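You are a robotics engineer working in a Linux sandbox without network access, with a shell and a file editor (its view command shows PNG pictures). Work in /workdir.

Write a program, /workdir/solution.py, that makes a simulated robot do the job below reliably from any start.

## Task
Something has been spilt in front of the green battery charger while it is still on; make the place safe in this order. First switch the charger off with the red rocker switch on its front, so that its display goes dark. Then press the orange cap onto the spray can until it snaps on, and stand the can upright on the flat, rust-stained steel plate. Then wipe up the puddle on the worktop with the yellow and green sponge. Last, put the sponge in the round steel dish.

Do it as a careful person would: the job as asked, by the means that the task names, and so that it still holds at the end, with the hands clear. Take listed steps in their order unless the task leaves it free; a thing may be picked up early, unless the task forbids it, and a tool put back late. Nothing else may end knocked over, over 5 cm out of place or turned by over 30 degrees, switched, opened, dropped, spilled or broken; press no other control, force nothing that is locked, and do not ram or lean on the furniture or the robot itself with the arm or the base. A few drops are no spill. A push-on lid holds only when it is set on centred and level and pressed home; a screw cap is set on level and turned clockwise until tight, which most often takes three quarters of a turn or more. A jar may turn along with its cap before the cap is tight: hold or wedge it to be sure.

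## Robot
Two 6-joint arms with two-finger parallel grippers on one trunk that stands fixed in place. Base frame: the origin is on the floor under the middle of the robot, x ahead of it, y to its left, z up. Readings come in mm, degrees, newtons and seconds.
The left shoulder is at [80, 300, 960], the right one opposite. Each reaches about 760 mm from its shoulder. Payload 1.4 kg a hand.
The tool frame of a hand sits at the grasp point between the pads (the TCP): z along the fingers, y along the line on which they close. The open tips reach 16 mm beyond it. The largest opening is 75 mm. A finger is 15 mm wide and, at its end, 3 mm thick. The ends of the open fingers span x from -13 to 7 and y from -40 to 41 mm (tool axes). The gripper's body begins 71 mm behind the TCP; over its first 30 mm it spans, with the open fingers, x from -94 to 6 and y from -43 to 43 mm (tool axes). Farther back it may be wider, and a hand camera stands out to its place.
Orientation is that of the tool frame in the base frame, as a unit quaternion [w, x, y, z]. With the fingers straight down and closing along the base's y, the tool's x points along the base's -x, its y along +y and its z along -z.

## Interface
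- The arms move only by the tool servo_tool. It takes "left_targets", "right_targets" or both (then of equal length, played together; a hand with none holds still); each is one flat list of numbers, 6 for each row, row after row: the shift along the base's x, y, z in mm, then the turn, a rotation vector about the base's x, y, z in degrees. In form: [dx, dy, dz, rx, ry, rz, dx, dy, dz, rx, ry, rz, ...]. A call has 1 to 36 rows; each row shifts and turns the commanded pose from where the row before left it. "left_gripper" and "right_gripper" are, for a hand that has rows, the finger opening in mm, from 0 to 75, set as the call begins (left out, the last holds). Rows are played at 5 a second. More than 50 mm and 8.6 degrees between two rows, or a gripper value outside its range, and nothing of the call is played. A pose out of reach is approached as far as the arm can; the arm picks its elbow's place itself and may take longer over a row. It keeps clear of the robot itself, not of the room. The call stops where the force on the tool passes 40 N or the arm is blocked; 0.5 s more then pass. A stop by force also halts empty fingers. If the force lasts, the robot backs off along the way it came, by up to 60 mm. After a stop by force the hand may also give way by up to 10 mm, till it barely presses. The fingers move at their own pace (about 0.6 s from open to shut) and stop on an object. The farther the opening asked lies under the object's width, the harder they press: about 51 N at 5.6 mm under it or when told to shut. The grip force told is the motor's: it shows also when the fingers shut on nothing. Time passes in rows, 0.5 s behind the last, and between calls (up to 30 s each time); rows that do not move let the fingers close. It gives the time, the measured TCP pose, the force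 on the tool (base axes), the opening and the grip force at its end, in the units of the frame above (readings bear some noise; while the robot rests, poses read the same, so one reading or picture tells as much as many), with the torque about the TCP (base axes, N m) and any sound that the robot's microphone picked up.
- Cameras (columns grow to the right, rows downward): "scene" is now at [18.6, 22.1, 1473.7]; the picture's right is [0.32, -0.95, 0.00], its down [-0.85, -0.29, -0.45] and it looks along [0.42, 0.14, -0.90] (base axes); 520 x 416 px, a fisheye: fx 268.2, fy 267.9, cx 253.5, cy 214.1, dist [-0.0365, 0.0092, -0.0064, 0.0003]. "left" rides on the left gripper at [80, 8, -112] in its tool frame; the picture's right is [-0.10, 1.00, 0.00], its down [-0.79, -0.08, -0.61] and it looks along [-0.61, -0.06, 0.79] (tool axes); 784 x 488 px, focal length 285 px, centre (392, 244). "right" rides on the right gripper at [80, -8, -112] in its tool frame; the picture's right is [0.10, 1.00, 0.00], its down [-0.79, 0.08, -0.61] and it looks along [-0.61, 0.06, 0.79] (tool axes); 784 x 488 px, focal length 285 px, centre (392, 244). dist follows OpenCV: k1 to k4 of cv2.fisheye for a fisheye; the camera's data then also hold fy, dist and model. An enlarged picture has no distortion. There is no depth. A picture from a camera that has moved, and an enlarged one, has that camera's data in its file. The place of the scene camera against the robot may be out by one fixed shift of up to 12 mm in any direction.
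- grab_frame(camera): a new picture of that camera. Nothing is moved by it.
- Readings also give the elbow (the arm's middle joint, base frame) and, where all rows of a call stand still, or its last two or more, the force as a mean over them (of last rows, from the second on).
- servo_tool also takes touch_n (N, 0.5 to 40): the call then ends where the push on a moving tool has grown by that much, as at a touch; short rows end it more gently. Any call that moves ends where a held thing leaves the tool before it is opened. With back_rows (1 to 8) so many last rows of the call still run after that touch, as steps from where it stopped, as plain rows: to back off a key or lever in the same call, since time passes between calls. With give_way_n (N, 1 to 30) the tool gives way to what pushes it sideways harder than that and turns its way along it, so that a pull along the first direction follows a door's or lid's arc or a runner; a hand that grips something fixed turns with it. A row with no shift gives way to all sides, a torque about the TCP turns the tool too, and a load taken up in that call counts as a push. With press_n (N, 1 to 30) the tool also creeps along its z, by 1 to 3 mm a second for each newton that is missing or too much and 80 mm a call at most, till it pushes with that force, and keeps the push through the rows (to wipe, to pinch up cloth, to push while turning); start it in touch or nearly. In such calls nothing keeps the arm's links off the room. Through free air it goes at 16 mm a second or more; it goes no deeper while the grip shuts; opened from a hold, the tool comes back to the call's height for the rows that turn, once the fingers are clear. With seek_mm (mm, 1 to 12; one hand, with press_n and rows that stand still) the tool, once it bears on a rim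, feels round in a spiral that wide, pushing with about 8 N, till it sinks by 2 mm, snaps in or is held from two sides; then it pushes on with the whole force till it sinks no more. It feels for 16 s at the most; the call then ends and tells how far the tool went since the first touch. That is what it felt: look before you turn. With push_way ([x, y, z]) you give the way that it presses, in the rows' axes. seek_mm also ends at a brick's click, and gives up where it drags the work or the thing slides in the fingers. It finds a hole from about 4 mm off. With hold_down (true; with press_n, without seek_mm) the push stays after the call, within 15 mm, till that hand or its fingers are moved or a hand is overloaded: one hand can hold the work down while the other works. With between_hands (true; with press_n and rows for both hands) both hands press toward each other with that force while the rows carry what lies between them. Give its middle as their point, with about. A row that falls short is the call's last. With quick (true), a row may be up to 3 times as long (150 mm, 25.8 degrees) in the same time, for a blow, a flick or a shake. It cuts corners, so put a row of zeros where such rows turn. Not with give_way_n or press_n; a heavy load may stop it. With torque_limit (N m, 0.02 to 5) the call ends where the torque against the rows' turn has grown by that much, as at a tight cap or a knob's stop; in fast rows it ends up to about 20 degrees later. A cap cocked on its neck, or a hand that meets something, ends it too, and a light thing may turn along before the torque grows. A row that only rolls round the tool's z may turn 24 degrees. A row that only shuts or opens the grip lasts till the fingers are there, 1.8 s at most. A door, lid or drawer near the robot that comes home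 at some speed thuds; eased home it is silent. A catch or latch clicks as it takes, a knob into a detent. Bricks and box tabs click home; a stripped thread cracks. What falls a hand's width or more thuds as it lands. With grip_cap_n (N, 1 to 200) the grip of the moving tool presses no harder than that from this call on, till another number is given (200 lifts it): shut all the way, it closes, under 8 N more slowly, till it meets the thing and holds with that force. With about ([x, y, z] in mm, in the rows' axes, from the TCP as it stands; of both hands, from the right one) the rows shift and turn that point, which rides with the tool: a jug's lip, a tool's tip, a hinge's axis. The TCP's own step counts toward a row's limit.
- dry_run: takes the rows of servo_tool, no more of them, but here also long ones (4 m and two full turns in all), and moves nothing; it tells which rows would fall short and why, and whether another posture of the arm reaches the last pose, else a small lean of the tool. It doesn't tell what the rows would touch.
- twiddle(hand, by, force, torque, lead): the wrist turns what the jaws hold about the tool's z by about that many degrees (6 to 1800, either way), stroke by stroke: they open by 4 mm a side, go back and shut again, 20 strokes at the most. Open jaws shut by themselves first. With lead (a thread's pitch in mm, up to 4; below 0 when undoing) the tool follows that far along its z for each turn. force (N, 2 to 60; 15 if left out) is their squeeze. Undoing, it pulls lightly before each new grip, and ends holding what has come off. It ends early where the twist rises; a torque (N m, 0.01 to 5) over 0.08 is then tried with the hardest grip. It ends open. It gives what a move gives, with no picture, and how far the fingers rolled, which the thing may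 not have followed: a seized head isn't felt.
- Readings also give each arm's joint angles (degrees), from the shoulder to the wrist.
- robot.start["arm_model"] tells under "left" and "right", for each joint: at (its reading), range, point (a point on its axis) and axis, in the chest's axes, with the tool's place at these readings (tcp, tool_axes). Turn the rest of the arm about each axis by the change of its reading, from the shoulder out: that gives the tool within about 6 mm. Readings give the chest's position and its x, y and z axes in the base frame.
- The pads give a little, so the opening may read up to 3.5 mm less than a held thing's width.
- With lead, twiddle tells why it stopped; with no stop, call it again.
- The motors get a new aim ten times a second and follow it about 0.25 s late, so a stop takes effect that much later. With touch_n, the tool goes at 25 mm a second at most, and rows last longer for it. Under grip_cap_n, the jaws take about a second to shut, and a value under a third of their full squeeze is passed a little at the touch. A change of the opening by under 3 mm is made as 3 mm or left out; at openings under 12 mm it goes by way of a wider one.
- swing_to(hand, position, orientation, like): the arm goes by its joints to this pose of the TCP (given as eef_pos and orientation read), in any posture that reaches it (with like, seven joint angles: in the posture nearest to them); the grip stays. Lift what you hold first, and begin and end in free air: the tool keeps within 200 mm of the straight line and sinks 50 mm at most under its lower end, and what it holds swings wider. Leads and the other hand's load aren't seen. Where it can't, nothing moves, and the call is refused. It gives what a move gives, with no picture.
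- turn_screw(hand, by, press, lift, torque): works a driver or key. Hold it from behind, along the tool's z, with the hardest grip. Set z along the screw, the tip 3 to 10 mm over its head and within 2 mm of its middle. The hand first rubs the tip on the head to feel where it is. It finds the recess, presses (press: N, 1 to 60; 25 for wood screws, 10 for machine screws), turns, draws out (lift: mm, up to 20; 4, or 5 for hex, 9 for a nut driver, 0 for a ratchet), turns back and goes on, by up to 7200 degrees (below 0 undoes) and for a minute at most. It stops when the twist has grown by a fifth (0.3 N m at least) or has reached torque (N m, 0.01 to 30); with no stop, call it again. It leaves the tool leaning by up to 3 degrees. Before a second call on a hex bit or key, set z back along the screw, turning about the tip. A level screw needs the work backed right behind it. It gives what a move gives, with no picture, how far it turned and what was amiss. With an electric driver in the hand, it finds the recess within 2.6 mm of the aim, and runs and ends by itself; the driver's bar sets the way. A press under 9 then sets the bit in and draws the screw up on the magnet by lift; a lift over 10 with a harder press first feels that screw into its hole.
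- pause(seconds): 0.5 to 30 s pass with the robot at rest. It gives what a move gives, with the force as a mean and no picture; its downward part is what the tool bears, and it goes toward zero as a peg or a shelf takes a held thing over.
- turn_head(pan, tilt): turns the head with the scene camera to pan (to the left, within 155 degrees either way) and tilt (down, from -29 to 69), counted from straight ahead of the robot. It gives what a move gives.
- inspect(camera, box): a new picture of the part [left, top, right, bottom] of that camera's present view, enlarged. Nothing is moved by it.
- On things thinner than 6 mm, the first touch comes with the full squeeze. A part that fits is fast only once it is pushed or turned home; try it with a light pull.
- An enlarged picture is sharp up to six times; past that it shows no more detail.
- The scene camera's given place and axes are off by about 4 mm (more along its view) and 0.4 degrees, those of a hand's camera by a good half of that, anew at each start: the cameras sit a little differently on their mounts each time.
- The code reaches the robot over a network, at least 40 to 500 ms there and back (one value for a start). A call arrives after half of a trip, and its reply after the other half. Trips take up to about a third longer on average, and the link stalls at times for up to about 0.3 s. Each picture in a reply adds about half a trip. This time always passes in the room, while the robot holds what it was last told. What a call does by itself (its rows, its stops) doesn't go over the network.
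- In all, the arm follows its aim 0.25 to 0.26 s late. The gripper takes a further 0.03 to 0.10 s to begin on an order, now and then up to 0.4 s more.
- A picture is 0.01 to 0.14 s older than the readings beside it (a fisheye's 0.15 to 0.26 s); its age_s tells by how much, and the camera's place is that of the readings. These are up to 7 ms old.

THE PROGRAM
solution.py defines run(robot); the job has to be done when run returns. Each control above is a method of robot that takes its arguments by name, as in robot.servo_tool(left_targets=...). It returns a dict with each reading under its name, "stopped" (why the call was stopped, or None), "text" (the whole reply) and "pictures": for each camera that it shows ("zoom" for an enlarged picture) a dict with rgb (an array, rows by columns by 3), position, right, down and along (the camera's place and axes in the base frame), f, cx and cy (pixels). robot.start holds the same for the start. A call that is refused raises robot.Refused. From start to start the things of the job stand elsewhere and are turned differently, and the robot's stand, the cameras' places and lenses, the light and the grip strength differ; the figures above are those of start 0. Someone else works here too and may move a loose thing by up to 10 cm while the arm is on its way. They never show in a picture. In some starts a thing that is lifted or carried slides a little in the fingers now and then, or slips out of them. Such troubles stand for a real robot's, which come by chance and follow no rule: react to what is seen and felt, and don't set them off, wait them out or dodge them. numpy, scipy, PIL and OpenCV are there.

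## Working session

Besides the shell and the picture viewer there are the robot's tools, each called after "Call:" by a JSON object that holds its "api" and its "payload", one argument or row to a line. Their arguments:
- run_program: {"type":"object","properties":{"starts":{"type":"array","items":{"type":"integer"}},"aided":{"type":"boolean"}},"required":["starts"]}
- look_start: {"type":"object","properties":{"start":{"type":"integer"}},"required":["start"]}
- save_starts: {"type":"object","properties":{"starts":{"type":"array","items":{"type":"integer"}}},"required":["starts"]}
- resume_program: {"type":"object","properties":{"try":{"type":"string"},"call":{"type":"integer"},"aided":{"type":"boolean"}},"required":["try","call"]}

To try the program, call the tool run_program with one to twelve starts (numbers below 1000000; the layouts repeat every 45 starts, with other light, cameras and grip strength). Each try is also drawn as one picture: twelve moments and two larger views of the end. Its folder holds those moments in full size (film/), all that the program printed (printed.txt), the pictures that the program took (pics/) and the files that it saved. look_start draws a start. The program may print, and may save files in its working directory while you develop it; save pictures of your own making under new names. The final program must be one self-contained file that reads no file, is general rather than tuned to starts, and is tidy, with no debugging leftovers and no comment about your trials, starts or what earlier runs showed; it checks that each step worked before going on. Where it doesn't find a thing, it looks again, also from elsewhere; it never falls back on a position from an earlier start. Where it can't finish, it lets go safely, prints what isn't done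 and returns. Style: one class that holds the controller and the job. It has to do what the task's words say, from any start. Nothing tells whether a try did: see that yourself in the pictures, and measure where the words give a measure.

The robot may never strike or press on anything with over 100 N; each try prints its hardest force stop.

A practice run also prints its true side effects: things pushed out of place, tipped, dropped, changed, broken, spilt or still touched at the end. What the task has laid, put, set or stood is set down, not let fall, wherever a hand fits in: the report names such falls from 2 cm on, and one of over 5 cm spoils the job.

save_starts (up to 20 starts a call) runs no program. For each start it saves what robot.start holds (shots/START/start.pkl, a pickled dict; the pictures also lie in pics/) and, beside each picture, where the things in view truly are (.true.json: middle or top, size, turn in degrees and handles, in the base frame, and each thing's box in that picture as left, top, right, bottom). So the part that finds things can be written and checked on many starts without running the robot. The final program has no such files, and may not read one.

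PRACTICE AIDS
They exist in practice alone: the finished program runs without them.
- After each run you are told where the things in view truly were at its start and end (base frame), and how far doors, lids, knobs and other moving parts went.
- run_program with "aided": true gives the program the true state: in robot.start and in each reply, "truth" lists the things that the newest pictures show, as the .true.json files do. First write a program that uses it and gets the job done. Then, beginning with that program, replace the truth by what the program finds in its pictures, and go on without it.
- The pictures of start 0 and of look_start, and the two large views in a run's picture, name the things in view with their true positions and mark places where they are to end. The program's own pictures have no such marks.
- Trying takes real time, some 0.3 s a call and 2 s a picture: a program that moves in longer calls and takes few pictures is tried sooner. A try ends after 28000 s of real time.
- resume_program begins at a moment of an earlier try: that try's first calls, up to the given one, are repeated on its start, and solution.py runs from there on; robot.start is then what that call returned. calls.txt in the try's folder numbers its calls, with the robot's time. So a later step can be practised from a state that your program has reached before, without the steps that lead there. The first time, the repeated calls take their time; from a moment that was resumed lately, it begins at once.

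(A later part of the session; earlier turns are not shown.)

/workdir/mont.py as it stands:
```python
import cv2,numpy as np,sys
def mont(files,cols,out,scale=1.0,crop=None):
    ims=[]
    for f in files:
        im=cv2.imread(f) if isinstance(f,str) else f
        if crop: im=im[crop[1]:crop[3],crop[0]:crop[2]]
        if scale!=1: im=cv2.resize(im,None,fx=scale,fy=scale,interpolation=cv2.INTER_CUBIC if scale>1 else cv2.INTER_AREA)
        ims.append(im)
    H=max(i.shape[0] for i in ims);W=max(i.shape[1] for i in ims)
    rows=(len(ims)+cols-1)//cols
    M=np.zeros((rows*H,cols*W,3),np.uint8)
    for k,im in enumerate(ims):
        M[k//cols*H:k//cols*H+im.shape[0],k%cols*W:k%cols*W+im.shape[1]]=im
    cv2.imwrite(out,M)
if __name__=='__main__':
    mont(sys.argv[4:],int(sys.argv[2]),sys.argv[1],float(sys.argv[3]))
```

View /workdir/v/m1.png

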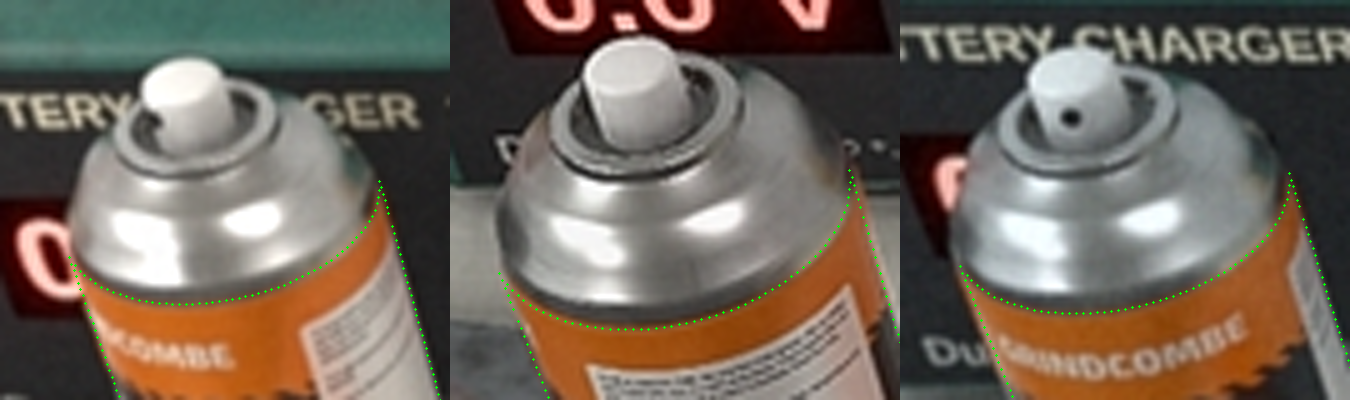

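```bash
cd /workdir; ls; ls dev; wc -l dev/*.py; cat dev/p0_head.py dev/p1_geom.py dev/p2_vis.py
```

```text
dev
mont.py
pics
runs
shots
solution.py
start0
tab.py
tab2.py
v
an1.py
an2.py
an3.py
an4.py
an5.py
an6.py
an7.py
an8.py
an9.py
base.py
e1.py
e2.py
e3.py
lib.py
p0_head.py
p1_geom.py
p2_vis.py
p3_shapes.py
p4_arm.py
p5_find.py
   18 dev/an1.py
   25 dev/an2.py
   16 dev/an3.py
   19 dev/an4.py
   56 dev/an5.py
   31 dev/an6.py
   24 dev/an7.py
   21 dev/an8.py
   14 dev/an9.py
   70 dev/base.py
   22 dev/e1.py
   29 dev/e2.py
   12 dev/e3.py
   13 dev/lib.py
   21 dev/p0_head.py
   61 dev/p1_geom.py
  175 dev/p2_vis.py
   10 dev/p3_shapes.py
   64 dev/p4_arm.py
  119 dev/p5_find.py
  820 total
import cv2
import numpy as np
from scipy.spatial.transform import Rotation

UP = np.array([0.0, 0.0, 1.0])
SIDE = {"left": 1.0, "right": -1.0}

# The things' sizes in mm; heights count from the worktop.
WORKTOP = 910.0
CAP_RADIUS, CAP_HEIGHT = 32.0, 45.5
CAN_RADIUS, CAN_HEIGHT, BAND_TOP, LABEL_FOOT = 32.1, 162.0, 126.0, 4.7
CHARGER_SIZE, ROCKER_PLACE = (150.0, 220.0, 132.0), np.array([-85.0, -60.0, 69.0])
PLATE_SIZE = (150.0, 110.0, 12.0)
SPONGE_SIZE, SPONGE_SEAM = (94.0, 64.0, 32.0), 25.0
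DISH_RADIUS, DISH_HEIGHT = 74.0, 42.0

# Hue, its spread and the least saturation of each colour.
COLOURS = {"orange": (22, 12, 0.5), "red": (-2, 16, 0.4), "teal": (168, 26, 0.18),
           "green": (128, 36, 0.2), "yellow": (51, 16, 0.33), "wood": (29, 16, 0.45),
           "rust": (6, 20, 0.18), "steel": (225, 70, 0.035)}

# ---------------------------------------------------------------- geometry

def unit(v):
    v = np.asarray(v, float)
    return v / np.maximum(np.linalg.norm(v, axis=-1, keepdims=True), 1e-9)


def turn(vector):
    """Rotation matrix of a rotation vector in degrees."""
    return Rotation.from_rotvec(vector, degrees=True).as_matrix()


def turn_between(old, new):
    """Rotation vector, in degrees, that takes one set of axes to another."""
    return Rotation.from_matrix(new @ old.T).as_rotvec(degrees=True)


def swing(old, new):
    """The least rotation that takes one direction to another."""
    axis = np.cross(unit(old), unit(new))
    return turn(unit(axis) * np.degrees(np.arctan2(np.linalg.norm(axis), unit(old) @ unit(new))))


def heading(v):
    return float(np.degrees(np.arctan2(v[1], v[0])))


def level(angle):
    """Horizontal unit vector with this heading."""
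    return np.array([np.cos(np.radians(angle)), np.sin(np.radians(angle)), 0.0])


def wrap(angle, period=360.0):
    return (angle + period / 2) % period - period / 2


def apart(a, b):
    """Horizontal distance."""
    return float(np.hypot(a[0] - b[0], a[1] - b[1]))


def tool_axes(bearing, lean, roll=0.0):
    """Tool frame whose fingers lean out of straight down towards a bearing."""
    return turn([0, 0, bearing]) @ turn([0, -lean, 0]) @ np.diag([-1.0, 1, -1]) @ turn([0, 0, roll])


def ring(radius, height, count=48):
    angle = np.arange(count) * 2 * np.pi / count
    return np.c_[radius * np.cos(angle), radius * np.sin(angle), np.full(count, float(height))]


def rounded_rectangle(length, width, corner, height):
    arc = ring(corner, height, 24)
    middle = np.sign(ring(1, 0, 24) @ turn([0, 0, 1]).T) * [length / 2 - corner, width / 2 - corner, 0]
    return arc + middle


def grid(*ranges):
    return np.stack(np.meshgrid(*ranges, indexing="ij"), -1).reshape(-1, len(ranges)).astype(float)


# ---------------------------------------------------------------- pictures

def project(pic, points):
    """Pixels of base frame points, in a plain or a fisheye picture."""
    seen = (np.asarray(points, float) - pic["position"]) @ np.array([pic["right"], pic["down"], pic["along"]]).T
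    scale = 1 / np.maximum(seen[..., 2], 1.0)
    if pic.get("model") == "fisheye":
        across = np.maximum(np.hypot(seen[..., 0], seen[..., 1]), 1e-9)
        angle = np.arctan2(across, seen[..., 2])
        scale = angle * np.polyval([*pic["dist"][::-1], 1.0], angle ** 2) / across
    return seen[..., :2] * scale[..., None] * [pic["f"], pic.get("fy", pic["f"])] + [pic["cx"] - 0.5, pic["cy"] - 0.5]


def rays(pic, pixels):
    flat = (np.asarray(pixels, float) - [pic["cx"] - 0.5, pic["cy"] - 0.5]) / pic["f"]
    return unit(flat @ np.array([pic["right"], pic["down"]]) + pic["along"])


def at_height(pic, pixels, height):
    """Where the rays of these pixels meet a level plane."""
    way = rays(pic, pixels)
    return pic["position"] + way * ((height - pic["position"][2]) / way[..., 2:])


def sample(image, pixels):
    """Image values at fractional pixels; zero outside the picture."""
    flat = np.float32(pixels).reshape(-1, 2)
    padded = np.vstack([flat, np.zeros((-len(flat) % 512, 2), np.float32)]).reshape(-1, 512, 2)
    values = cv2.remap(image, padded, None, cv2.INTER_LINEAR).reshape(-1, *image.shape[2:])
    return values[:len(flat)].reshape(*np.shape(pixels)[:-1], *image.shape[2:])


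def in_picture(pic, pixels, margin=0.0):
    size = np.array(pic["rgb"].shape[1::-1])
    return np.all((pixels >= margin) & (pixels <= size - 1 - margin), -1)


def develop(pic):
    """Adds a white-balanced image and soft masks of the job's colours to a picture."""
    image = cv2.GaussianBlur(np.float32(pic["rgb"]) / 255, (0, 0), 0.9)
    top, bottom = image.max(2), image.min(2)
    pale = (top - bottom < 0.2 * top) & (top > 0.35) & (top < 0.97)
    if pale.mean() > 0.03:
        white = np.median(image[pale], 0)
        image = image * np.float32(white.mean() / white)
    hue, saturation, value = cv2.split(cv2.cvtColor(image, cv2.COLOR_RGB2HSV))
    masks = {}
    for name, (middle, spread, least) in COLOURS.items():
        masks[name] = np.float32(np.clip((spread - np.abs(wrap(hue - middle))) / (0.3 * spread), 0, 1)
                                 * np.clip((saturation - least) / min(least, 0.12), 0, 1) * np.clip((value - 0.06) / 0.06, 0, 1))
    masks["sponge"] = np.minimum(masks["green"] + masks["yellow"], 1)
    masks["plate"] = np.minimum(masks["steel"] + masks["rust"], 1) * np.clip((value - 0.15) / 0.1, 0, 1)
    return dict(pic, image=image, value=value, saturation=saturation, **masks)


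def blobs(mask, least):
    """Pixel lists of the patches of a soft mask, the largest first."""
    count, labels, stats, _ = cv2.connectedComponentsWithStats(np.uint8(mask > 0.5))
    order = sorted(range(1, count), key=lambda k: -stats[k, cv2.CC_STAT_AREA])
    return [np.argwhere(labels == k)[:, ::-1] for k in order if stats[k, cv2.CC_STAT_AREA] >= least]


def edge_points(pic, line, colour, middle, spacing=1.5):
    """Evenly spaced points on a 3D polyline, with picture normals that point away from a middle."""
    along = np.r_[0, np.cumsum(np.linalg.norm(np.diff(project(pic, line), axis=0), axis=1))]
    step = spacing * pic["f"] / np.linalg.norm(line[0] - pic["position"])
    marks = np.arange(step / 2, max(along[-1], step), step)
    points, ahead = (np.stack([np.interp(marks + d, along, line[:, k]) for k in range(3)], 1) for d in (0, 0.01))
    pixels = project(pic, points)
    normals = unit(project(pic, ahead) - pixels) @ [[0, 1], [-1, 0]]
    normals *= np.sign(np.sum(normals * (pixels - project(pic, middle))))
    return points, normals, colour


def hull_edge(pic, points, colour):
    corners = cv2.convexHull(np.float32(project(pic, points)), returnPoints=False)[:, 0]
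    return edge_points(pic, points[np.r_[corners, corners[0]]], colour, points.mean(0))


def cap_outline(pic, place, axes):
    return [hull_edge(pic, place + CAP_SHAPE @ axes.T, "orange")]


def rocker_outline(pic, place, axes):
    return [hull_edge(pic, place + ROCKER_SHAPE @ axes.T, "red")]


def charger_outline(pic, place, axes):
    return [hull_edge(pic, place + CHARGER_SHAPE @ axes.T, "teal")]


def plate_outline(pic, place, axes):
    return [hull_edge(pic, place + PLATE_SHAPE @ axes.T, "plate")]


def sponge_outline(pic, place, axes):
    return [hull_edge(pic, place + SPONGE_SHAPE @ axes.T, "sponge"),
            hull_edge(pic, place + SPONGE_SHAPE[SPONGE_SHAPE[:, 2] >= SPONGE_SEAM] @ axes.T, "green")]


def can_outline(pic, place, axes):
    """The upper edge of the label's orange band, the can's flanks and the label's lower edge."""
    eye = (pic["position"] - place) @ axes
    facing, half = heading(eye), np.degrees(np.arccos(CAN_RADIUS / max(np.hypot(eye[0], eye[1]), 40)))

    def edge(angles, heights, colour, inner):
        line = np.array([CAN_RADIUS * level(facing + a) + h * UP for a, h in np.broadcast(angles, heights)])
        return edge_points(pic, place + line @ axes.T, colour, place + axes @ (CAN_RADIUS * level(facing) + inner * UP))

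    front = np.linspace(-0.9, 0.9, 25) * half
    parts = [edge(front, BAND_TOP, "orange", 60), edge(front, LABEL_FOOT, None, 60)]
    for side in (-half, half):
        parts.append(edge(side, [BAND_TOP - 1, BAND_TOP - 12], "orange", BAND_TOP - 6))
        parts.append(edge(side, [BAND_TOP - 13, LABEL_FOOT + 2], None, 60))
    return parts


def best_shift(pic, parts, shifts, gap):
    """The shift that best puts each coloured edge's colour inside it and none outside."""
    score = np.zeros(len(shifts))
    for points, normals, colour in parts:
        if colour:
            mask = cv2.blur(pic[colour], (int(gap) | 1,) * 2)
            pixels = project(pic, points[::2] + shifts[:, None])
            step = gap * normals[::2]
            score += np.sum((sample(mask, pixels - step) - sample(mask, pixels + step))
                            * in_picture(pic, pixels + step), 1)
    return shifts[np.argmax(score)]


def find_edges(pic, points, normals, colour, reach):
    """How far along each normal the picture's edge lies, in pixels, and how sure that is."""
    offsets = np.arange(-np.ceil(reach) - 4, np.ceil(reach) + 5)
    pixels = project(pic, points)[:, None] + offsets[:, None] * normals[:, None]
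    strip = sample(pic["image"], pixels)
    contrast = np.linalg.norm(strip[:, 2:] - strip[:, :-2], axis=2) / (0.25 + strip[:, 1:-1].max(2))
    before, peak, after = contrast[:, 2:-4], contrast[:, 3:-3], contrast[:, 4:-2]
    score = np.minimum(peak / 0.08, 1 + peak) * ((peak >= before) & (peak > after) & (peak > 0.025))
    if colour:
        mask = sample(pic[colour], pixels)
        score = score * np.clip(mask[:, :-8] - mask[:, 8:], 0, 1)
    score = score * np.exp(-0.5 * (offsets[4:-4] / reach) ** 2) * in_picture(pic, pixels[:, 4:-4], 4)
    best = np.arange(len(points)), np.argmax(score, 1)
    fine = 0.5 * (before[best] - after[best]) / np.minimum(before[best] - 2 * peak[best] + after[best], -1e-6)
    return offsets[4:-4][best[1]] + np.clip(fine, -1, 1), np.minimum(score[best], 1)


def fit(pic, outline, place, axes, shifts, slack):
    """Fits a thing's outline to a picture, beginning with the best of some shifts.

    slack tells how free each of its three shifts (mm) and turns (degrees) is. Gives its
    place, its axes and the share of its coloured edges that the picture bears out.
    """
    pixel = pic["f"] / np.linalg.norm(place - pic["position"])
    place = place + best_shift(pic, outline(pic, place, axes), shifts, 2.5 * pixel)
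    prior, moved, share = np.diag(1 / np.square(np.asarray(slack, float))), np.zeros(6), 0.0
    for millimetres in (5, 5, 4, 3, 2, 1.5, 1, 1):
        reach = max(millimetres * pixel, 2.5)
        parts = outline(pic, place, axes)
        points, normals = (np.vstack([part[k] for part in parts]) for k in (0, 1))
        misses, sure = (np.hstack(column) for column in zip(*(find_edges(pic, *part, reach) for part in parts)))
        pixels = project(pic, points)
        nudges = [*np.eye(3), *(np.radians(np.cross(axis, points - place)) for axis in np.eye(3))]
        slopes = np.stack([np.sum((project(pic, points + 0.1 * n) - pixels) * normals, 1) / 0.1 for n in nudges], 1)
        step = np.zeros(6)
        for _ in range(4):
            weights = sure / (1 + ((misses - slopes @ step) / (0.35 * reach)) ** 2) ** 2 / (0.6 * pixel) ** 2
            step = np.linalg.solve(slopes.T @ (weights[:, None] * slopes) + prior,
                                   slopes.T @ (weights * misses) - prior @ moved)
        place, axes, moved = place + step[:3], turn(step[3:]) @ axes, moved + step
        coloured = np.hstack([np.full(len(part[0]), part[2] is not None) for part in parts])
        share = np.mean(((np.abs(misses - slopes @ step) < max(0.8 * pixel, 1.2)) & (sure > 0.15))[coloured])
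    return place, axes, float(share)
```

```bash
cd /workdir; cat dev/p3_shapes.py dev/p4_arm.py dev/p5_find.py dev/lib.py dev/base.py
```

```text
CAP_SHAPE = np.vstack([ring(CAP_RADIUS, 0, 72)] + [
    ring(CAP_RADIUS - 4.6 + 4.6 * np.cos(a), CAP_HEIGHT - 4.6 + 4.6 * np.sin(a), 72) for a in np.radians([0, 30, 60, 90])])
ROCKER_SHAPE = np.vstack([rounded_rectangle(34, 22, 2, depth)[:, ::-1] for depth in (0, 6.3)]) @ turn([0, 12, 0]).T
CHARGER_SHAPE = np.vstack([rounded_rectangle(CHARGER_SIZE[0] - 2 * inset, CHARGER_SIZE[1] - 2 * inset, 7 - inset, height)
                           for inset, height in ((2, 6), (0, 10), (0, CHARGER_SIZE[2] - 5), (4, CHARGER_SIZE[2]))])
PLATE_SHAPE = np.vstack([rounded_rectangle(*PLATE_SIZE[:2], 1, height) for height in (0, PLATE_SIZE[2])])
SPONGE_SHAPE = np.vstack([rounded_rectangle(SPONGE_SIZE[0] - 2 * inset, SPONGE_SIZE[1] - 2 * inset, 8.3 - inset, height)
                          for inset, height in ((1.8, 0), (0, 1.8), (0, SPONGE_SEAM), (0, 30.4), (1.8, 32.2))])


# ---------------------------------------------------------------- reach and clearance

def arm_posture(hand, places, axes):
    """Wrist, wrist pitch joint and elbow for tool poses, and the room left to the joints' limits."""
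    foot = np.array([60.0, 300.0 * SIDE[hand], 960.0])
    wrist = places + axes @ [-44.0, 0.0, -166.4]
    out = unit((wrist - foot) * [1, 1, 0])
    across, fingers = np.cross(UP, out), axes[..., 2]
    sideways = np.sum(fingers * across, -1, keepdims=True)
    link = unit(fingers - sideways * across)
    pitch_joint, shoulder = wrist - 74 * link, foot + 20 * out
    ahead, above = np.sum((pitch_joint - shoulder) * out, -1), pitch_joint[..., 2] - foot[2]
    span = np.hypot(ahead, above)
    upper = np.arctan2(ahead, above) - np.arccos(np.clip((264 ** 2 + span ** 2 - 252.2 ** 2) / (528 * span), -1, 1))
    elbow = shoulder + 264 * (out * np.sin(upper)[..., None] + UP * np.cos(upper)[..., None])
    forearm = pitch_joint - elbow
    bend = wrap(np.degrees(np.arctan2(np.sum(link * out, -1), link[..., 2])
                           - np.arctan2(np.sum(forearm * out, -1), forearm[..., 2])) - 13.76)
    roll = np.degrees(np.arccos(np.clip(np.sum(np.cross(across, link) * axes[..., 0], -1), -1, 1)))
    room = np.min([516 - span, span - 150, 2 * (88 - np.abs(bend)), 2 * (118 - roll),
                   2 * (80 - np.degrees(np.arcsin(np.abs(sideways[..., 0]).clip(0, 1))))], 0)
    return wrist, pitch_joint, elbow, room


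def hand_spheres(hand, opening):
    """Rows of x, y, z and radius, in tool axes, that cover the fingers, the body and the camera."""
    spheres = []
    for z, back, thick in ((13, -3, 3), (0, -13, 4), (-15, -21, 8), (-30, -33, 13), (-45, -52, 18), (-60, -88, 22)):
        for x in np.linspace(back + thick / 2, 6 - thick / 2, 2 + int(-back / 25)):
            spheres += [(x, side * (opening + thick) / 2, z, thick / 2) for side in (-1, 1)]
    spheres += [(x, y, z, 10) for x in (-84, -57, -31, -4) for y in (-34, -11, 11, 34) for z in (-80, -95)]
    spheres += [(-44, 0, -125, 36), (-44, 0, -166, 46), (83, 8 * SIDE[hand], -116, 16)]
    spheres += [(x, 5 * SIDE[hand], -122, 7) for x in (0, 15, 30, 45, 60)]
    return np.array(spheres, float)


def solid(middle, height, radius=0.0, size=(0.0, 0.0), yaw=0.0):
    """An upright obstacle on the worktop: a rectangle widened all round by a radius."""
    return np.array([middle[0], middle[1], 0.0]), turn([0, 0, yaw]), np.array(size) / 2, radius, WORKTOP + height


def distance_to(obstacle, points):
    middle, axes, half, radius, top = obstacle
    outside = np.abs(((points - middle) @ axes)[..., :2]) - half
    flat = np.linalg.norm(np.maximum(outside, 0), axis=-1) + np.minimum(outside.max(-1), 0) - radius
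    above = points[..., 2] - top
    return np.hypot(np.maximum(flat, 0), np.maximum(above, 0)) + np.minimum(np.maximum(flat, above), 0)


def clearance(hand, places, axes, spheres, obstacles):
    """For each tool pose, the least gap of the hand and the forearm to the obstacles, and the joints' room."""
    wrist, pitch_joint, elbow, room = arm_posture(hand, places, axes)
    links = [pitch_joint + share * (elbow - pitch_joint) for share in (0, 0.2, 0.4, 0.6)] + [(wrist + pitch_joint) / 2]
    points = np.concatenate([places[:, None] + spheres[:, :3] @ axes.swapaxes(1, 2), np.stack(links, 1)], 1)
    radii = np.r_[spheres[:, 3], np.full(len(links), 42.0)]
    return np.min([np.min(distance_to(obstacle, points) - radii, 1) for obstacle in obstacles], 0), room


def between(start, goal, count):
    """Poses on the straight way from one pose to another, the first left out."""
    share = np.arange(1, count + 1)[:, None] / count
    return start[0] + share * (goal[0] - start[0]), turn(share * turn_between(start[1], goal[1])) @ start[1]


# ---------------------------------------------------------------- finding things from above

def pixels_for(pic, area):
    """How many pixels an area in square mm covers at the worktop's distance."""
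    return area * (pic["f"] / 850) ** 2


def in_work_area(points):
    return (points[..., 0] > 330) & (points[..., 0] < 900) & (np.abs(points[..., 1]) < 620)


def standing(pic, colour, area, height):
    """For each patch of a colour in the work area, its points put at a height over the worktop."""
    patches = [at_height(pic, blob, WORKTOP + height) - height * UP for blob in blobs(pic[colour], pixels_for(pic, area))]
    return [patch for patch in patches if in_work_area(patch.mean(0))][:6]


def fit_standing(pic, outline, place, yaw=0.0, span=20, turns=0.01):
    steps = np.arange(-span, span + 1, 2.5)
    return fit(pic, outline, place, turn([0, 0, yaw]), grid(steps, steps, [0]), (20, 20, 0.01, 0.01, 0.01, turns))


def coverage(pic, colour, points):
    return float(np.mean(sample(pic[colour], project(pic, points))))


def best_of(fits, least):
    """The best borne out of some fits that lie in the work area, if it is good enough."""
    return max((found for found in fits if found[2] >= least and in_work_area(found[0])),
               key=lambda found: found[2], default=None)


def spot_cap(pic):
    fits = [fit_standing(pic, cap_outline, patch.mean(0)) for patch in standing(pic, "orange", 1200, CAP_HEIGHT / 2)]
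    return best_of([found for found in fits if coverage(pic, "orange", found[0] + CAP_SHAPE * [0.7, 0.7, 1]) > 0.85], 0.7)


def spot_can(pic):
    fits = []
    for patch in standing(pic, "orange", 120, BAND_TOP - 8):
        back = unit((patch.mean(0) - pic["position"]) * [1, 1, 0])
        found = fit_standing(pic, can_outline, patch.mean(0) + 20 * back, span=30)
        front = found[0] - CAN_RADIUS * back
        dome, belly = (np.linspace(*ends, 12)[:, None] * UP + front for ends in ((134, 150), (30, 85)))
        if coverage(pic, "orange", dome) < 0.3 and coverage(pic, "orange", belly) < 0.5:
            fits.append(found)
    return best_of(fits, 0.5)


def spot_charger(pic):
    fits = [fit_standing(pic, charger_outline, np.median(patch, 0), span=40, turns=15)
            for patch in standing(pic, "teal", 5000, CHARGER_SIZE[2])]
    return best_of(fits, 0.4)


def spot_plate(pic):
    fits = [fit_standing(pic, plate_outline, patch.mean(0), yaw, turns=10)
            for patch in standing(pic, "rust", 700, PLATE_SIZE[2])[:3] for yaw in range(-90, 90, 30)]
    return best_of(fits, 0.4)


def spot_sponge(pic):
    fits = []
    for patch in standing(pic, "green", 1500, SPONGE_SIZE[2]):
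        middle, size, angle = cv2.minAreaRect(np.float32(patch[:, :2]))
        fits.append(fit_standing(pic, sponge_outline, np.array([*middle, WORKTOP]), angle + 90 * (size[1] > size[0]), turns=15))
    return best_of(fits, 0.55)


def from_above(pic, layer, height, cell):
    """A layer of the picture as a map of a level plane, and the map's points."""
    ahead, aside = np.arange(330, 900, cell), np.arange(-640, 640, cell)
    points = grid(ahead, aside, [WORKTOP + height]).reshape(len(ahead), len(aside), 3)
    pixels = project(pic, points)
    return sample(pic[layer], pixels), points, in_picture(pic, pixels, 3)


def spot_dish(pic):
    """The dish is the one place with an edge all round a circle of its rim's size and grey metal inside."""
    value, points, seen = from_above(pic, "value", DISH_HEIGHT, 1.5)
    shade = np.log(value + 0.05)
    slope = [cv2.Sobel(shade, cv2.CV_32F, *way) / 8 for way in ((0, 1), (1, 0))]
    strength = np.hypot(*slope) + 1e-6
    weight = np.minimum(strength / 0.04, 1) * cv2.erode(np.uint8(seen), np.ones((5, 5))) / strength ** 2
    x, y = np.mgrid[-55:56, -55:56] * 1.5
    rim = np.exp(-0.5 * ((np.hypot(x, y) - DISH_RADIUS) / 1.5) ** 2) / np.maximum(x * x + y * y, 1)
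    rim /= np.sum(rim * (x * x + y * y))
    votes = sum(cv2.filter2D(np.float32(weight * a), -1, np.float32(rim * b), borderType=cv2.BORDER_CONSTANT) for a, b in (
        (slope[0] ** 2 - slope[1] ** 2, x * x - y * y), (2 * slope[0] * slope[1], 2 * x * y)))
    best = np.unravel_index(np.argmax(votes), votes.shape)
    inside = points[best] + ring(30, 0)
    if coverage(pic, "saturation", inside) > 0.3 and coverage(pic, "sponge", inside) < 0.2:
        return None
    return best_of([(points[best] - DISH_HEIGHT * UP, np.eye(3), float(votes[best]))], 0.3)


def spot_edge(pic):
    """How far ahead the worktop begins: where the wooden front gives way to the pale top."""
    wood, points, seen = from_above(pic, "wood", 0, 2.0)
    wood = cv2.blur(wood, (1, 9))
    drop = (wood[:-10] - wood[10:]) * seen[:-10] * seen[10:] * (points[:-10, :, 0] < 600)
    drop = drop.sum(1) / max(seen.sum(1).max(), 1)
    return float(points[np.argmax(drop) + 5, 0, 0]) if drop.max() > 0.3 else None


def wet_points(pic, obstacles):
    """Points of the worktop that are bluer and darker than the dry top round them."""
    image, points, free = from_above(pic, "image", 0, 1.5)
    for height in np.linspace(0, 0.28, 15):
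        for obstacle in obstacles:
            if WORKTOP + height * (pic["position"][2] - WORKTOP) < obstacle[4] + 10:
                free[free] = distance_to(obstacle, points[free] + height * (pic["position"] - points[free])) > 8
    red, green, blue = np.log(cv2.blur(image, (3, 3)) + 0.02).transpose(2, 0, 1)
    free &= np.abs(green - np.median(green[free])) < 0.6
    tint = (green + blue) / 2 - red
    wet = np.float32(free & (tint - np.median(tint[free]) > 0.07) & (green - red - np.median((green - red)[free]) > 0.04))
    return [points[blob[:, 1], blob[:, 0]] for blob in blobs(cv2.morphologyEx(wet, cv2.MORPH_OPEN, np.ones((2, 2))), 8)]


import sys,json,pickle,glob,os
sys.path.insert(0,'/workdir')
from mont import mont
for f in ('p0_head','p1_geom','p2_vis','p3_shapes','p4_arm','p5_find'): exec(open(f'/workdir/dev/{f}.py').read())
np.set_printoptions(precision=1,suppress=True,linewidth=170)
def truth(i): return {t['name']:t for t in json.load(open(f'/workdir/shots/{i%45}/pics/000_scene.true.json'))['things']}
def foot(T,n): return np.r_[T[n]['centre'][:2],910.0]
def sponge_yaw(t):
    c=np.array(t['corners'])[:,:2]; e=[c[1]-c[0],c[2]-c[1]]; e.sort(key=np.linalg.norm); return heading(e[1])
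def draw(im,pic,parts,col=(0,255,0)):
    for P,N,c in parts:
        for u in project(pic,P): cv2.circle(im,(int(u[0]*16),int(u[1]*16)),10,col,-1,cv2.LINE_AA,4)
def tiltv(ax): return turn_between(np.eye(3),swing(UP,ax[:,2]))[:2]
import numpy as np, cv2, pickle, time
from scipy.spatial.transform import Rotation as Rot

def tool_axes(az, tilt, roll=0.0):
    """fingers lean forward by tilt (deg from straight down) toward azimuth az"""
    down=np.diag([-1.0,1.0,-1.0])
    return Rot.from_euler('z',az,degrees=True).as_matrix()@Rot.from_euler('y',-tilt,degrees=True).as_matrix()@down@Rot.from_euler('z',roll,degrees=True).as_matrix()

def ik(hand,p,R):
    side=1 if hand=='left' else -1
    W=np.asarray(p,float)+R@np.array([-44.0,0,-166.4])
    d=W[:2]-[60,300*side]
    a=np.arctan2(d[1],d[0]); er=np.array([np.cos(a),np.sin(a),0]); et=np.array([-np.sin(a),np.cos(a),0]); up=np.array([0,0,1.0])
    z=R[:,2]
    j5=np.degrees(np.arcsin(np.clip(z@et,-1,1)))
    pitch=np.arctan2(z@er,z[2])
    l4=er*np.sin(pitch)+up*np.cos(pitch)
    J4=W-74*l4
    S=np.array([60,300*side,960.0])+20*er
    r,h=(J4-S)@er,J4[2]-960
    D=np.hypot(r,h)
    c=np.clip((264**2+D*D-252.2**2)/(2*264*D),-1,1)
    j2=np.arctan2(r,h)-np.arccos(c)
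    E=S+264*(er*np.sin(j2)+up*np.cos(j2))
    fa=np.arctan2((J4-E)@er,(J4-E)[2])
    j3=np.degrees(fa-j2)+13.76
    j4=(np.degrees(pitch-fa)-13.76+180)%360-180
    x0=np.cross(et,l4)
    j6=np.degrees(np.arctan2(np.cross(x0,R[:,0])@z,x0@R[:,0]))
    return dict(D=D,q=np.array([np.degrees(a),np.degrees(j2),j3,j4,j5,j6]),E=E,J4=J4,W=W,S=S)

VERB=False
class X:
    def __init__(s,robot):
        s.r=robot; s.last=robot.start; s.log=[]
        s.cmd={h:s.pose(h) for h in('left','right')}
    def pose(s,h):
        q=s.last[h+'_orientation']
        return np.array(s.last[h+'_eef_pos'],float),Rot.from_quat([q[1],q[2],q[3],q[0]]).as_matrix()
    def rows(s,h,p,R,step=30,turn=7,n=None):
        p0,R0=s.cmd[h]
        rv=Rot.from_matrix(R@R0.T).as_rotvec(degrees=True); d=np.asarray(p,float)-p0
        if n is None: n=int(max(1,np.ceil(np.linalg.norm(d)/step),np.ceil(np.linalg.norm(rv)/turn)))
        return n,[float(v) for v in np.r_[d/n,rv/n]]*n
    def go(s,h,p,R,step=30,turn=7,**kw):
        n,rows=s.rows(h,p,R,step,turn)
        t=time.time()
        s.last=s.r.servo_tool(**{h+'_targets':rows},**kw)
        s.cmd[h]=(np.array(p,float),R)
        s.rep(h,'go %.1fs'%(time.time()-t))
        if s.last['stopped']: s.cmd[h]=s.pose(h)
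        return s.last
    def rep(s,h,tag=''):
        pp,RR=s.pose(h); p,R=s.cmd[h]
        if VERB: print(tag,h,'t',s.last['time'],'cmd',np.round(p,1),'err',np.round(pp-p,1),np.round(Rot.from_matrix(RR@R.T).as_rotvec(degrees=True),1),'F',s.last[h+'_wrist_force'],'op',s.last[h+'_opening'],s.last[h+'_grip_force'],s.last['stopped'],s.last.get('sound',''),list(s.last.get('pictures',{})))
    def grab(s,cam,tag):
        o=s.r.grab_frame(camera=cam); s.log.append((tag,o)); return o
    def zoom(s,cam,box,tag):
        o=s.r.inspect(camera=cam,box=[int(b) for b in box]); s.log.append((tag,o)); return o
    def save(s):
        pickle.dump(s.log,open('log.pkl','wb'))

def project(pic,P):
    v=np.asarray(P,float)-pic['position']
    c=np.stack([v@pic['right'],v@pic['down'],v@pic['along']],-1)
    if pic.get('model')=='fisheye':
        r=np.hypot(c[...,0],c[...,1]); t=np.arctan2(r,c[...,2]); k=pic['dist']
        td=t*(1+k[0]*t**2+k[1]*t**4+k[2]*t**6+k[3]*t**8)/np.maximum(r,1e-9)
        return np.stack([pic['cx']+pic['f']*td*c[...,0],pic['cy']+pic['fy']*td*c[...,1]],-1)
    return np.stack([pic['cx']+pic['f']*c[...,0]/c[...,2],pic['cy']+pic.get('fy',pic['f'])*c[...,1]/c[...,2]],-1)
```

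View /workdir/start0/pics/000_scene.png

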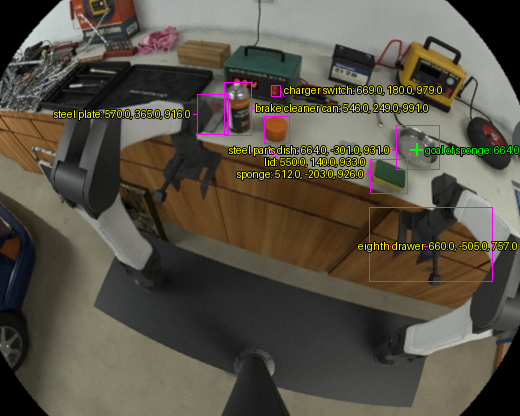

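```bash
cd /workdir; cat dev/an8.py dev/e3.py dev/e2.py; python3 -c "
import json
T=json.load(open('shots/0/pics/000_scene.true.json'))
for t in T['things']: print({k:v for k,v in t.items() if k not in('corners','box')})
print([k for k in T])
"; ls runs | tail -20
```

```text
exec(open('dev/lib.py').read())
import time
ims=[]
for d in sorted(glob.glob('runs/008_start*')):
    i=int(d.split('start')[1]); L=pickle.load(open(d+'/log.pkl','rb')); T=truth(i); sw=np.array(T['charger switch']['centre'])
    tr=dict(cap=foot(T,'lid'),can=foot(T,'brake cleaner can'),charger=sw+[81,60,-69],plate=foot(T,'steel plate'),sponge=foot(T,'sponge'),dish=foot(T,'steel parts dish'))
    pics=[develop(o['pictures']['zoom']) for t,o in L if t=='tile']
    s=f'{i} '; imgs=[p['rgb'][...,::-1].copy() for p in pics]
    for n in tr:
        s+=f'|{n}'
        for p,im in zip(pics,imgs):
            f=globals()['spot_'+n](p)
            if f: 
                s+=f' ({(f[0]-tr[n])[0]:.0f},{(f[0]-tr[n])[1]:.0f} {f[2]:.2f}'+(f' y{heading(f[1][:,0]):.0f})' if n in('charger','plate') else ')')
                if n!='dish': draw(im,p,globals()[n+'_outline'](p,*f[:2]))
    s+=f'|edge {spot_edge(pics[1])-sw[0]+219}'
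    obs=[solid(tr['cap'],46,40),solid(tr['can'],162,42),solid(tr['charger'],175,12,(150,220)),solid(tr['plate'],12,15,(150,110)),solid(tr['sponge'],32,10,(94,64),sponge_yaw(T['sponge'])),solid(tr['dish'],42,84)]
    W=wet_points(pics[1],obs); s+=' wet '+' '.join(f'{len(w)}@{(w.mean(0)-sw)[:2].round()}' for w in W[:3])
    print(s)
    if i in(9,35): ims+=imgs
mont(ims,3,'v/m1.png')
def run(robot):
    x=X(robot)
    for h,sd in(('left',1),('right',-1)):
        x.go(h,[260,300*sd,1000],tool_axes(0,10))
        x.go(h,[240,520*sd,1110],tool_axes(50*sd,55))
    x.last=robot.turn_head(pan=0,tilt=45)
    o=x.grab('scene','scene'); pic=o['pictures']['scene']
    for y in(340,0,-340):
        uv=project(pic,np.array([[620+a,y+b,950] for a,b in((-210,0),(210,0),(0,-270),(0,270))]))
        c=(uv.min(0)+uv.max(0))/2; r=(uv.max(0)-uv.min(0)).max()/2
        x.zoom('scene',[*(c-r),*(c+r)],'tile')
    x.save()
def run(robot):
    x=X(robot)
    T={t['name']:t for t in robot.start['truth']}
    sw=np.array(T['charger switch']['centre']); lid=np.array(T['lid']['centre']);can=np.array(T['brake cleaner can']['centre']);sp=np.array(T['sponge']['centre'])
    for h,sd in(('left',1),('right',-1)):
        x.go(h,[270,300*sd,1000],tool_axes(0,10))
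        x.go(h,[300,480*sd,1120],tool_axes(35*sd,55))
    x.last=robot.turn_head(pan=0,tilt=45)
    o=x.grab('scene','scene'); pic=o['pictures']['scene']
    for y in(330,50,-300):
        u,v=project(pic,[600,y,940]); x.zoom('scene',[u-70,v-56,u+70,v+56],'tile')
    x.go('left',[380,can[1],1120],tool_axes(0,55))
    x.grab('left','l0')
    x.go('left',[can[0]-70,can[1],1045],tool_axes(0,55))
    o=x.grab('left','l1'); u,v=project(o['pictures']['left'],can+[0,0,45]); x.zoom('left',[u-110,v-90,u+110,v+90],'cantop')
    x.go('left',[can[0]-70,can[1],985],tool_axes(0,55))
    o=x.grab('left','l2')
    x.go('left',[can[0]-90,can[1],1000],tool_axes(0,55))
    x.go('left',[lid[0]-110,lid[1]-20,1000],tool_axes(15,55))
    o=x.grab('left','l3'); u,v=project(o['pictures']['left'],sw); x.zoom('left',[u-60,v-60,u+60,v+60],'sw')
    x.go('left',[lid[0]-70,lid[1]-20,950],tool_axes(15,55))
    o=x.grab('left','l4'); u,v=project(o['pictures']['left'],lid); x.zoom('left',[u-90,v-70,u+90,v+70],'cap')
    x.go('left',[lid[0]-120,lid[1]-20,1050],tool_axes(15,55))
    x.go('left',[300,480,1120],tool_axes(35,55))
    x.go('right',[sp[0]-100,sp[1],1050],tool_axes(10,50))
    x.grab('right','r0')
    x.go('right',[sp[0]-60,sp[1],990],tool_axes(10,50))
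    x.grab('right','r1')
    x.save()
{'name': 'charger switch', 'centre': [669.0, 180.0, 979.0], 'handles': [[665.0, 180.0, 980.0]], 'moves': 'turns', 'axis': [0.0, 1.0, 0.0], 'pivot': [674.0, 180.0, 978.0], 'now': 12.0, 'shut_open': [-12.0, 12.0]}
{'name': 'brake cleaner can', 'centre': [546.0, 249.0, 991.0], 'size': [66.0, 66.0, 162.0], 'yaw': -34.0, 'tilt': 0, 'foot_top_z': [910.0, 1071.0]}
{'name': 'steel plate', 'centre': [570.0, 365.0, 916.0], 'size': [150.0, 110.0, 12.0], 'yaw': 0.0, 'tilt': 0, 'foot_top_z': [910.0, 922.0]}
{'name': 'sponge', 'centre': [512.0, -203.0, 926.0], 'top_z': 942.0}
{'name': 'steel parts dish', 'centre': [664.0, -301.0, 931.0], 'size': [150.0, 146.0, 42.0], 'yaw': -100.0, 'tilt': 0, 'foot_top_z': [910.0, 952.0]}
{'name': 'lid', 'centre': [550.0, 140.0, 933.0], 'size': [66.0, 66.0, 46.0], 'yaw': -90.0, 'tilt': 0, 'foot_top_z': [910.0, 955.0]}
{'name': 'eighth drawer', 'centre': [660.0, -505.0, 757.0], 'handles': [[456.0, -505.0, 700.0]], 'moves': 'slides', 'axis': [-1.0, 0.0, 0.0], 'now': 0.0, 'shut_open': [0.0, 420.0]}
['time_s', 'things']
002_start1
005_start0
006_start0
007_start0
007_start2
007_start6
008_start10
008_start17
008_start22
008_start27
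008_start28
008_start33
008_start35
008_start39
008_start5
008_start9
```

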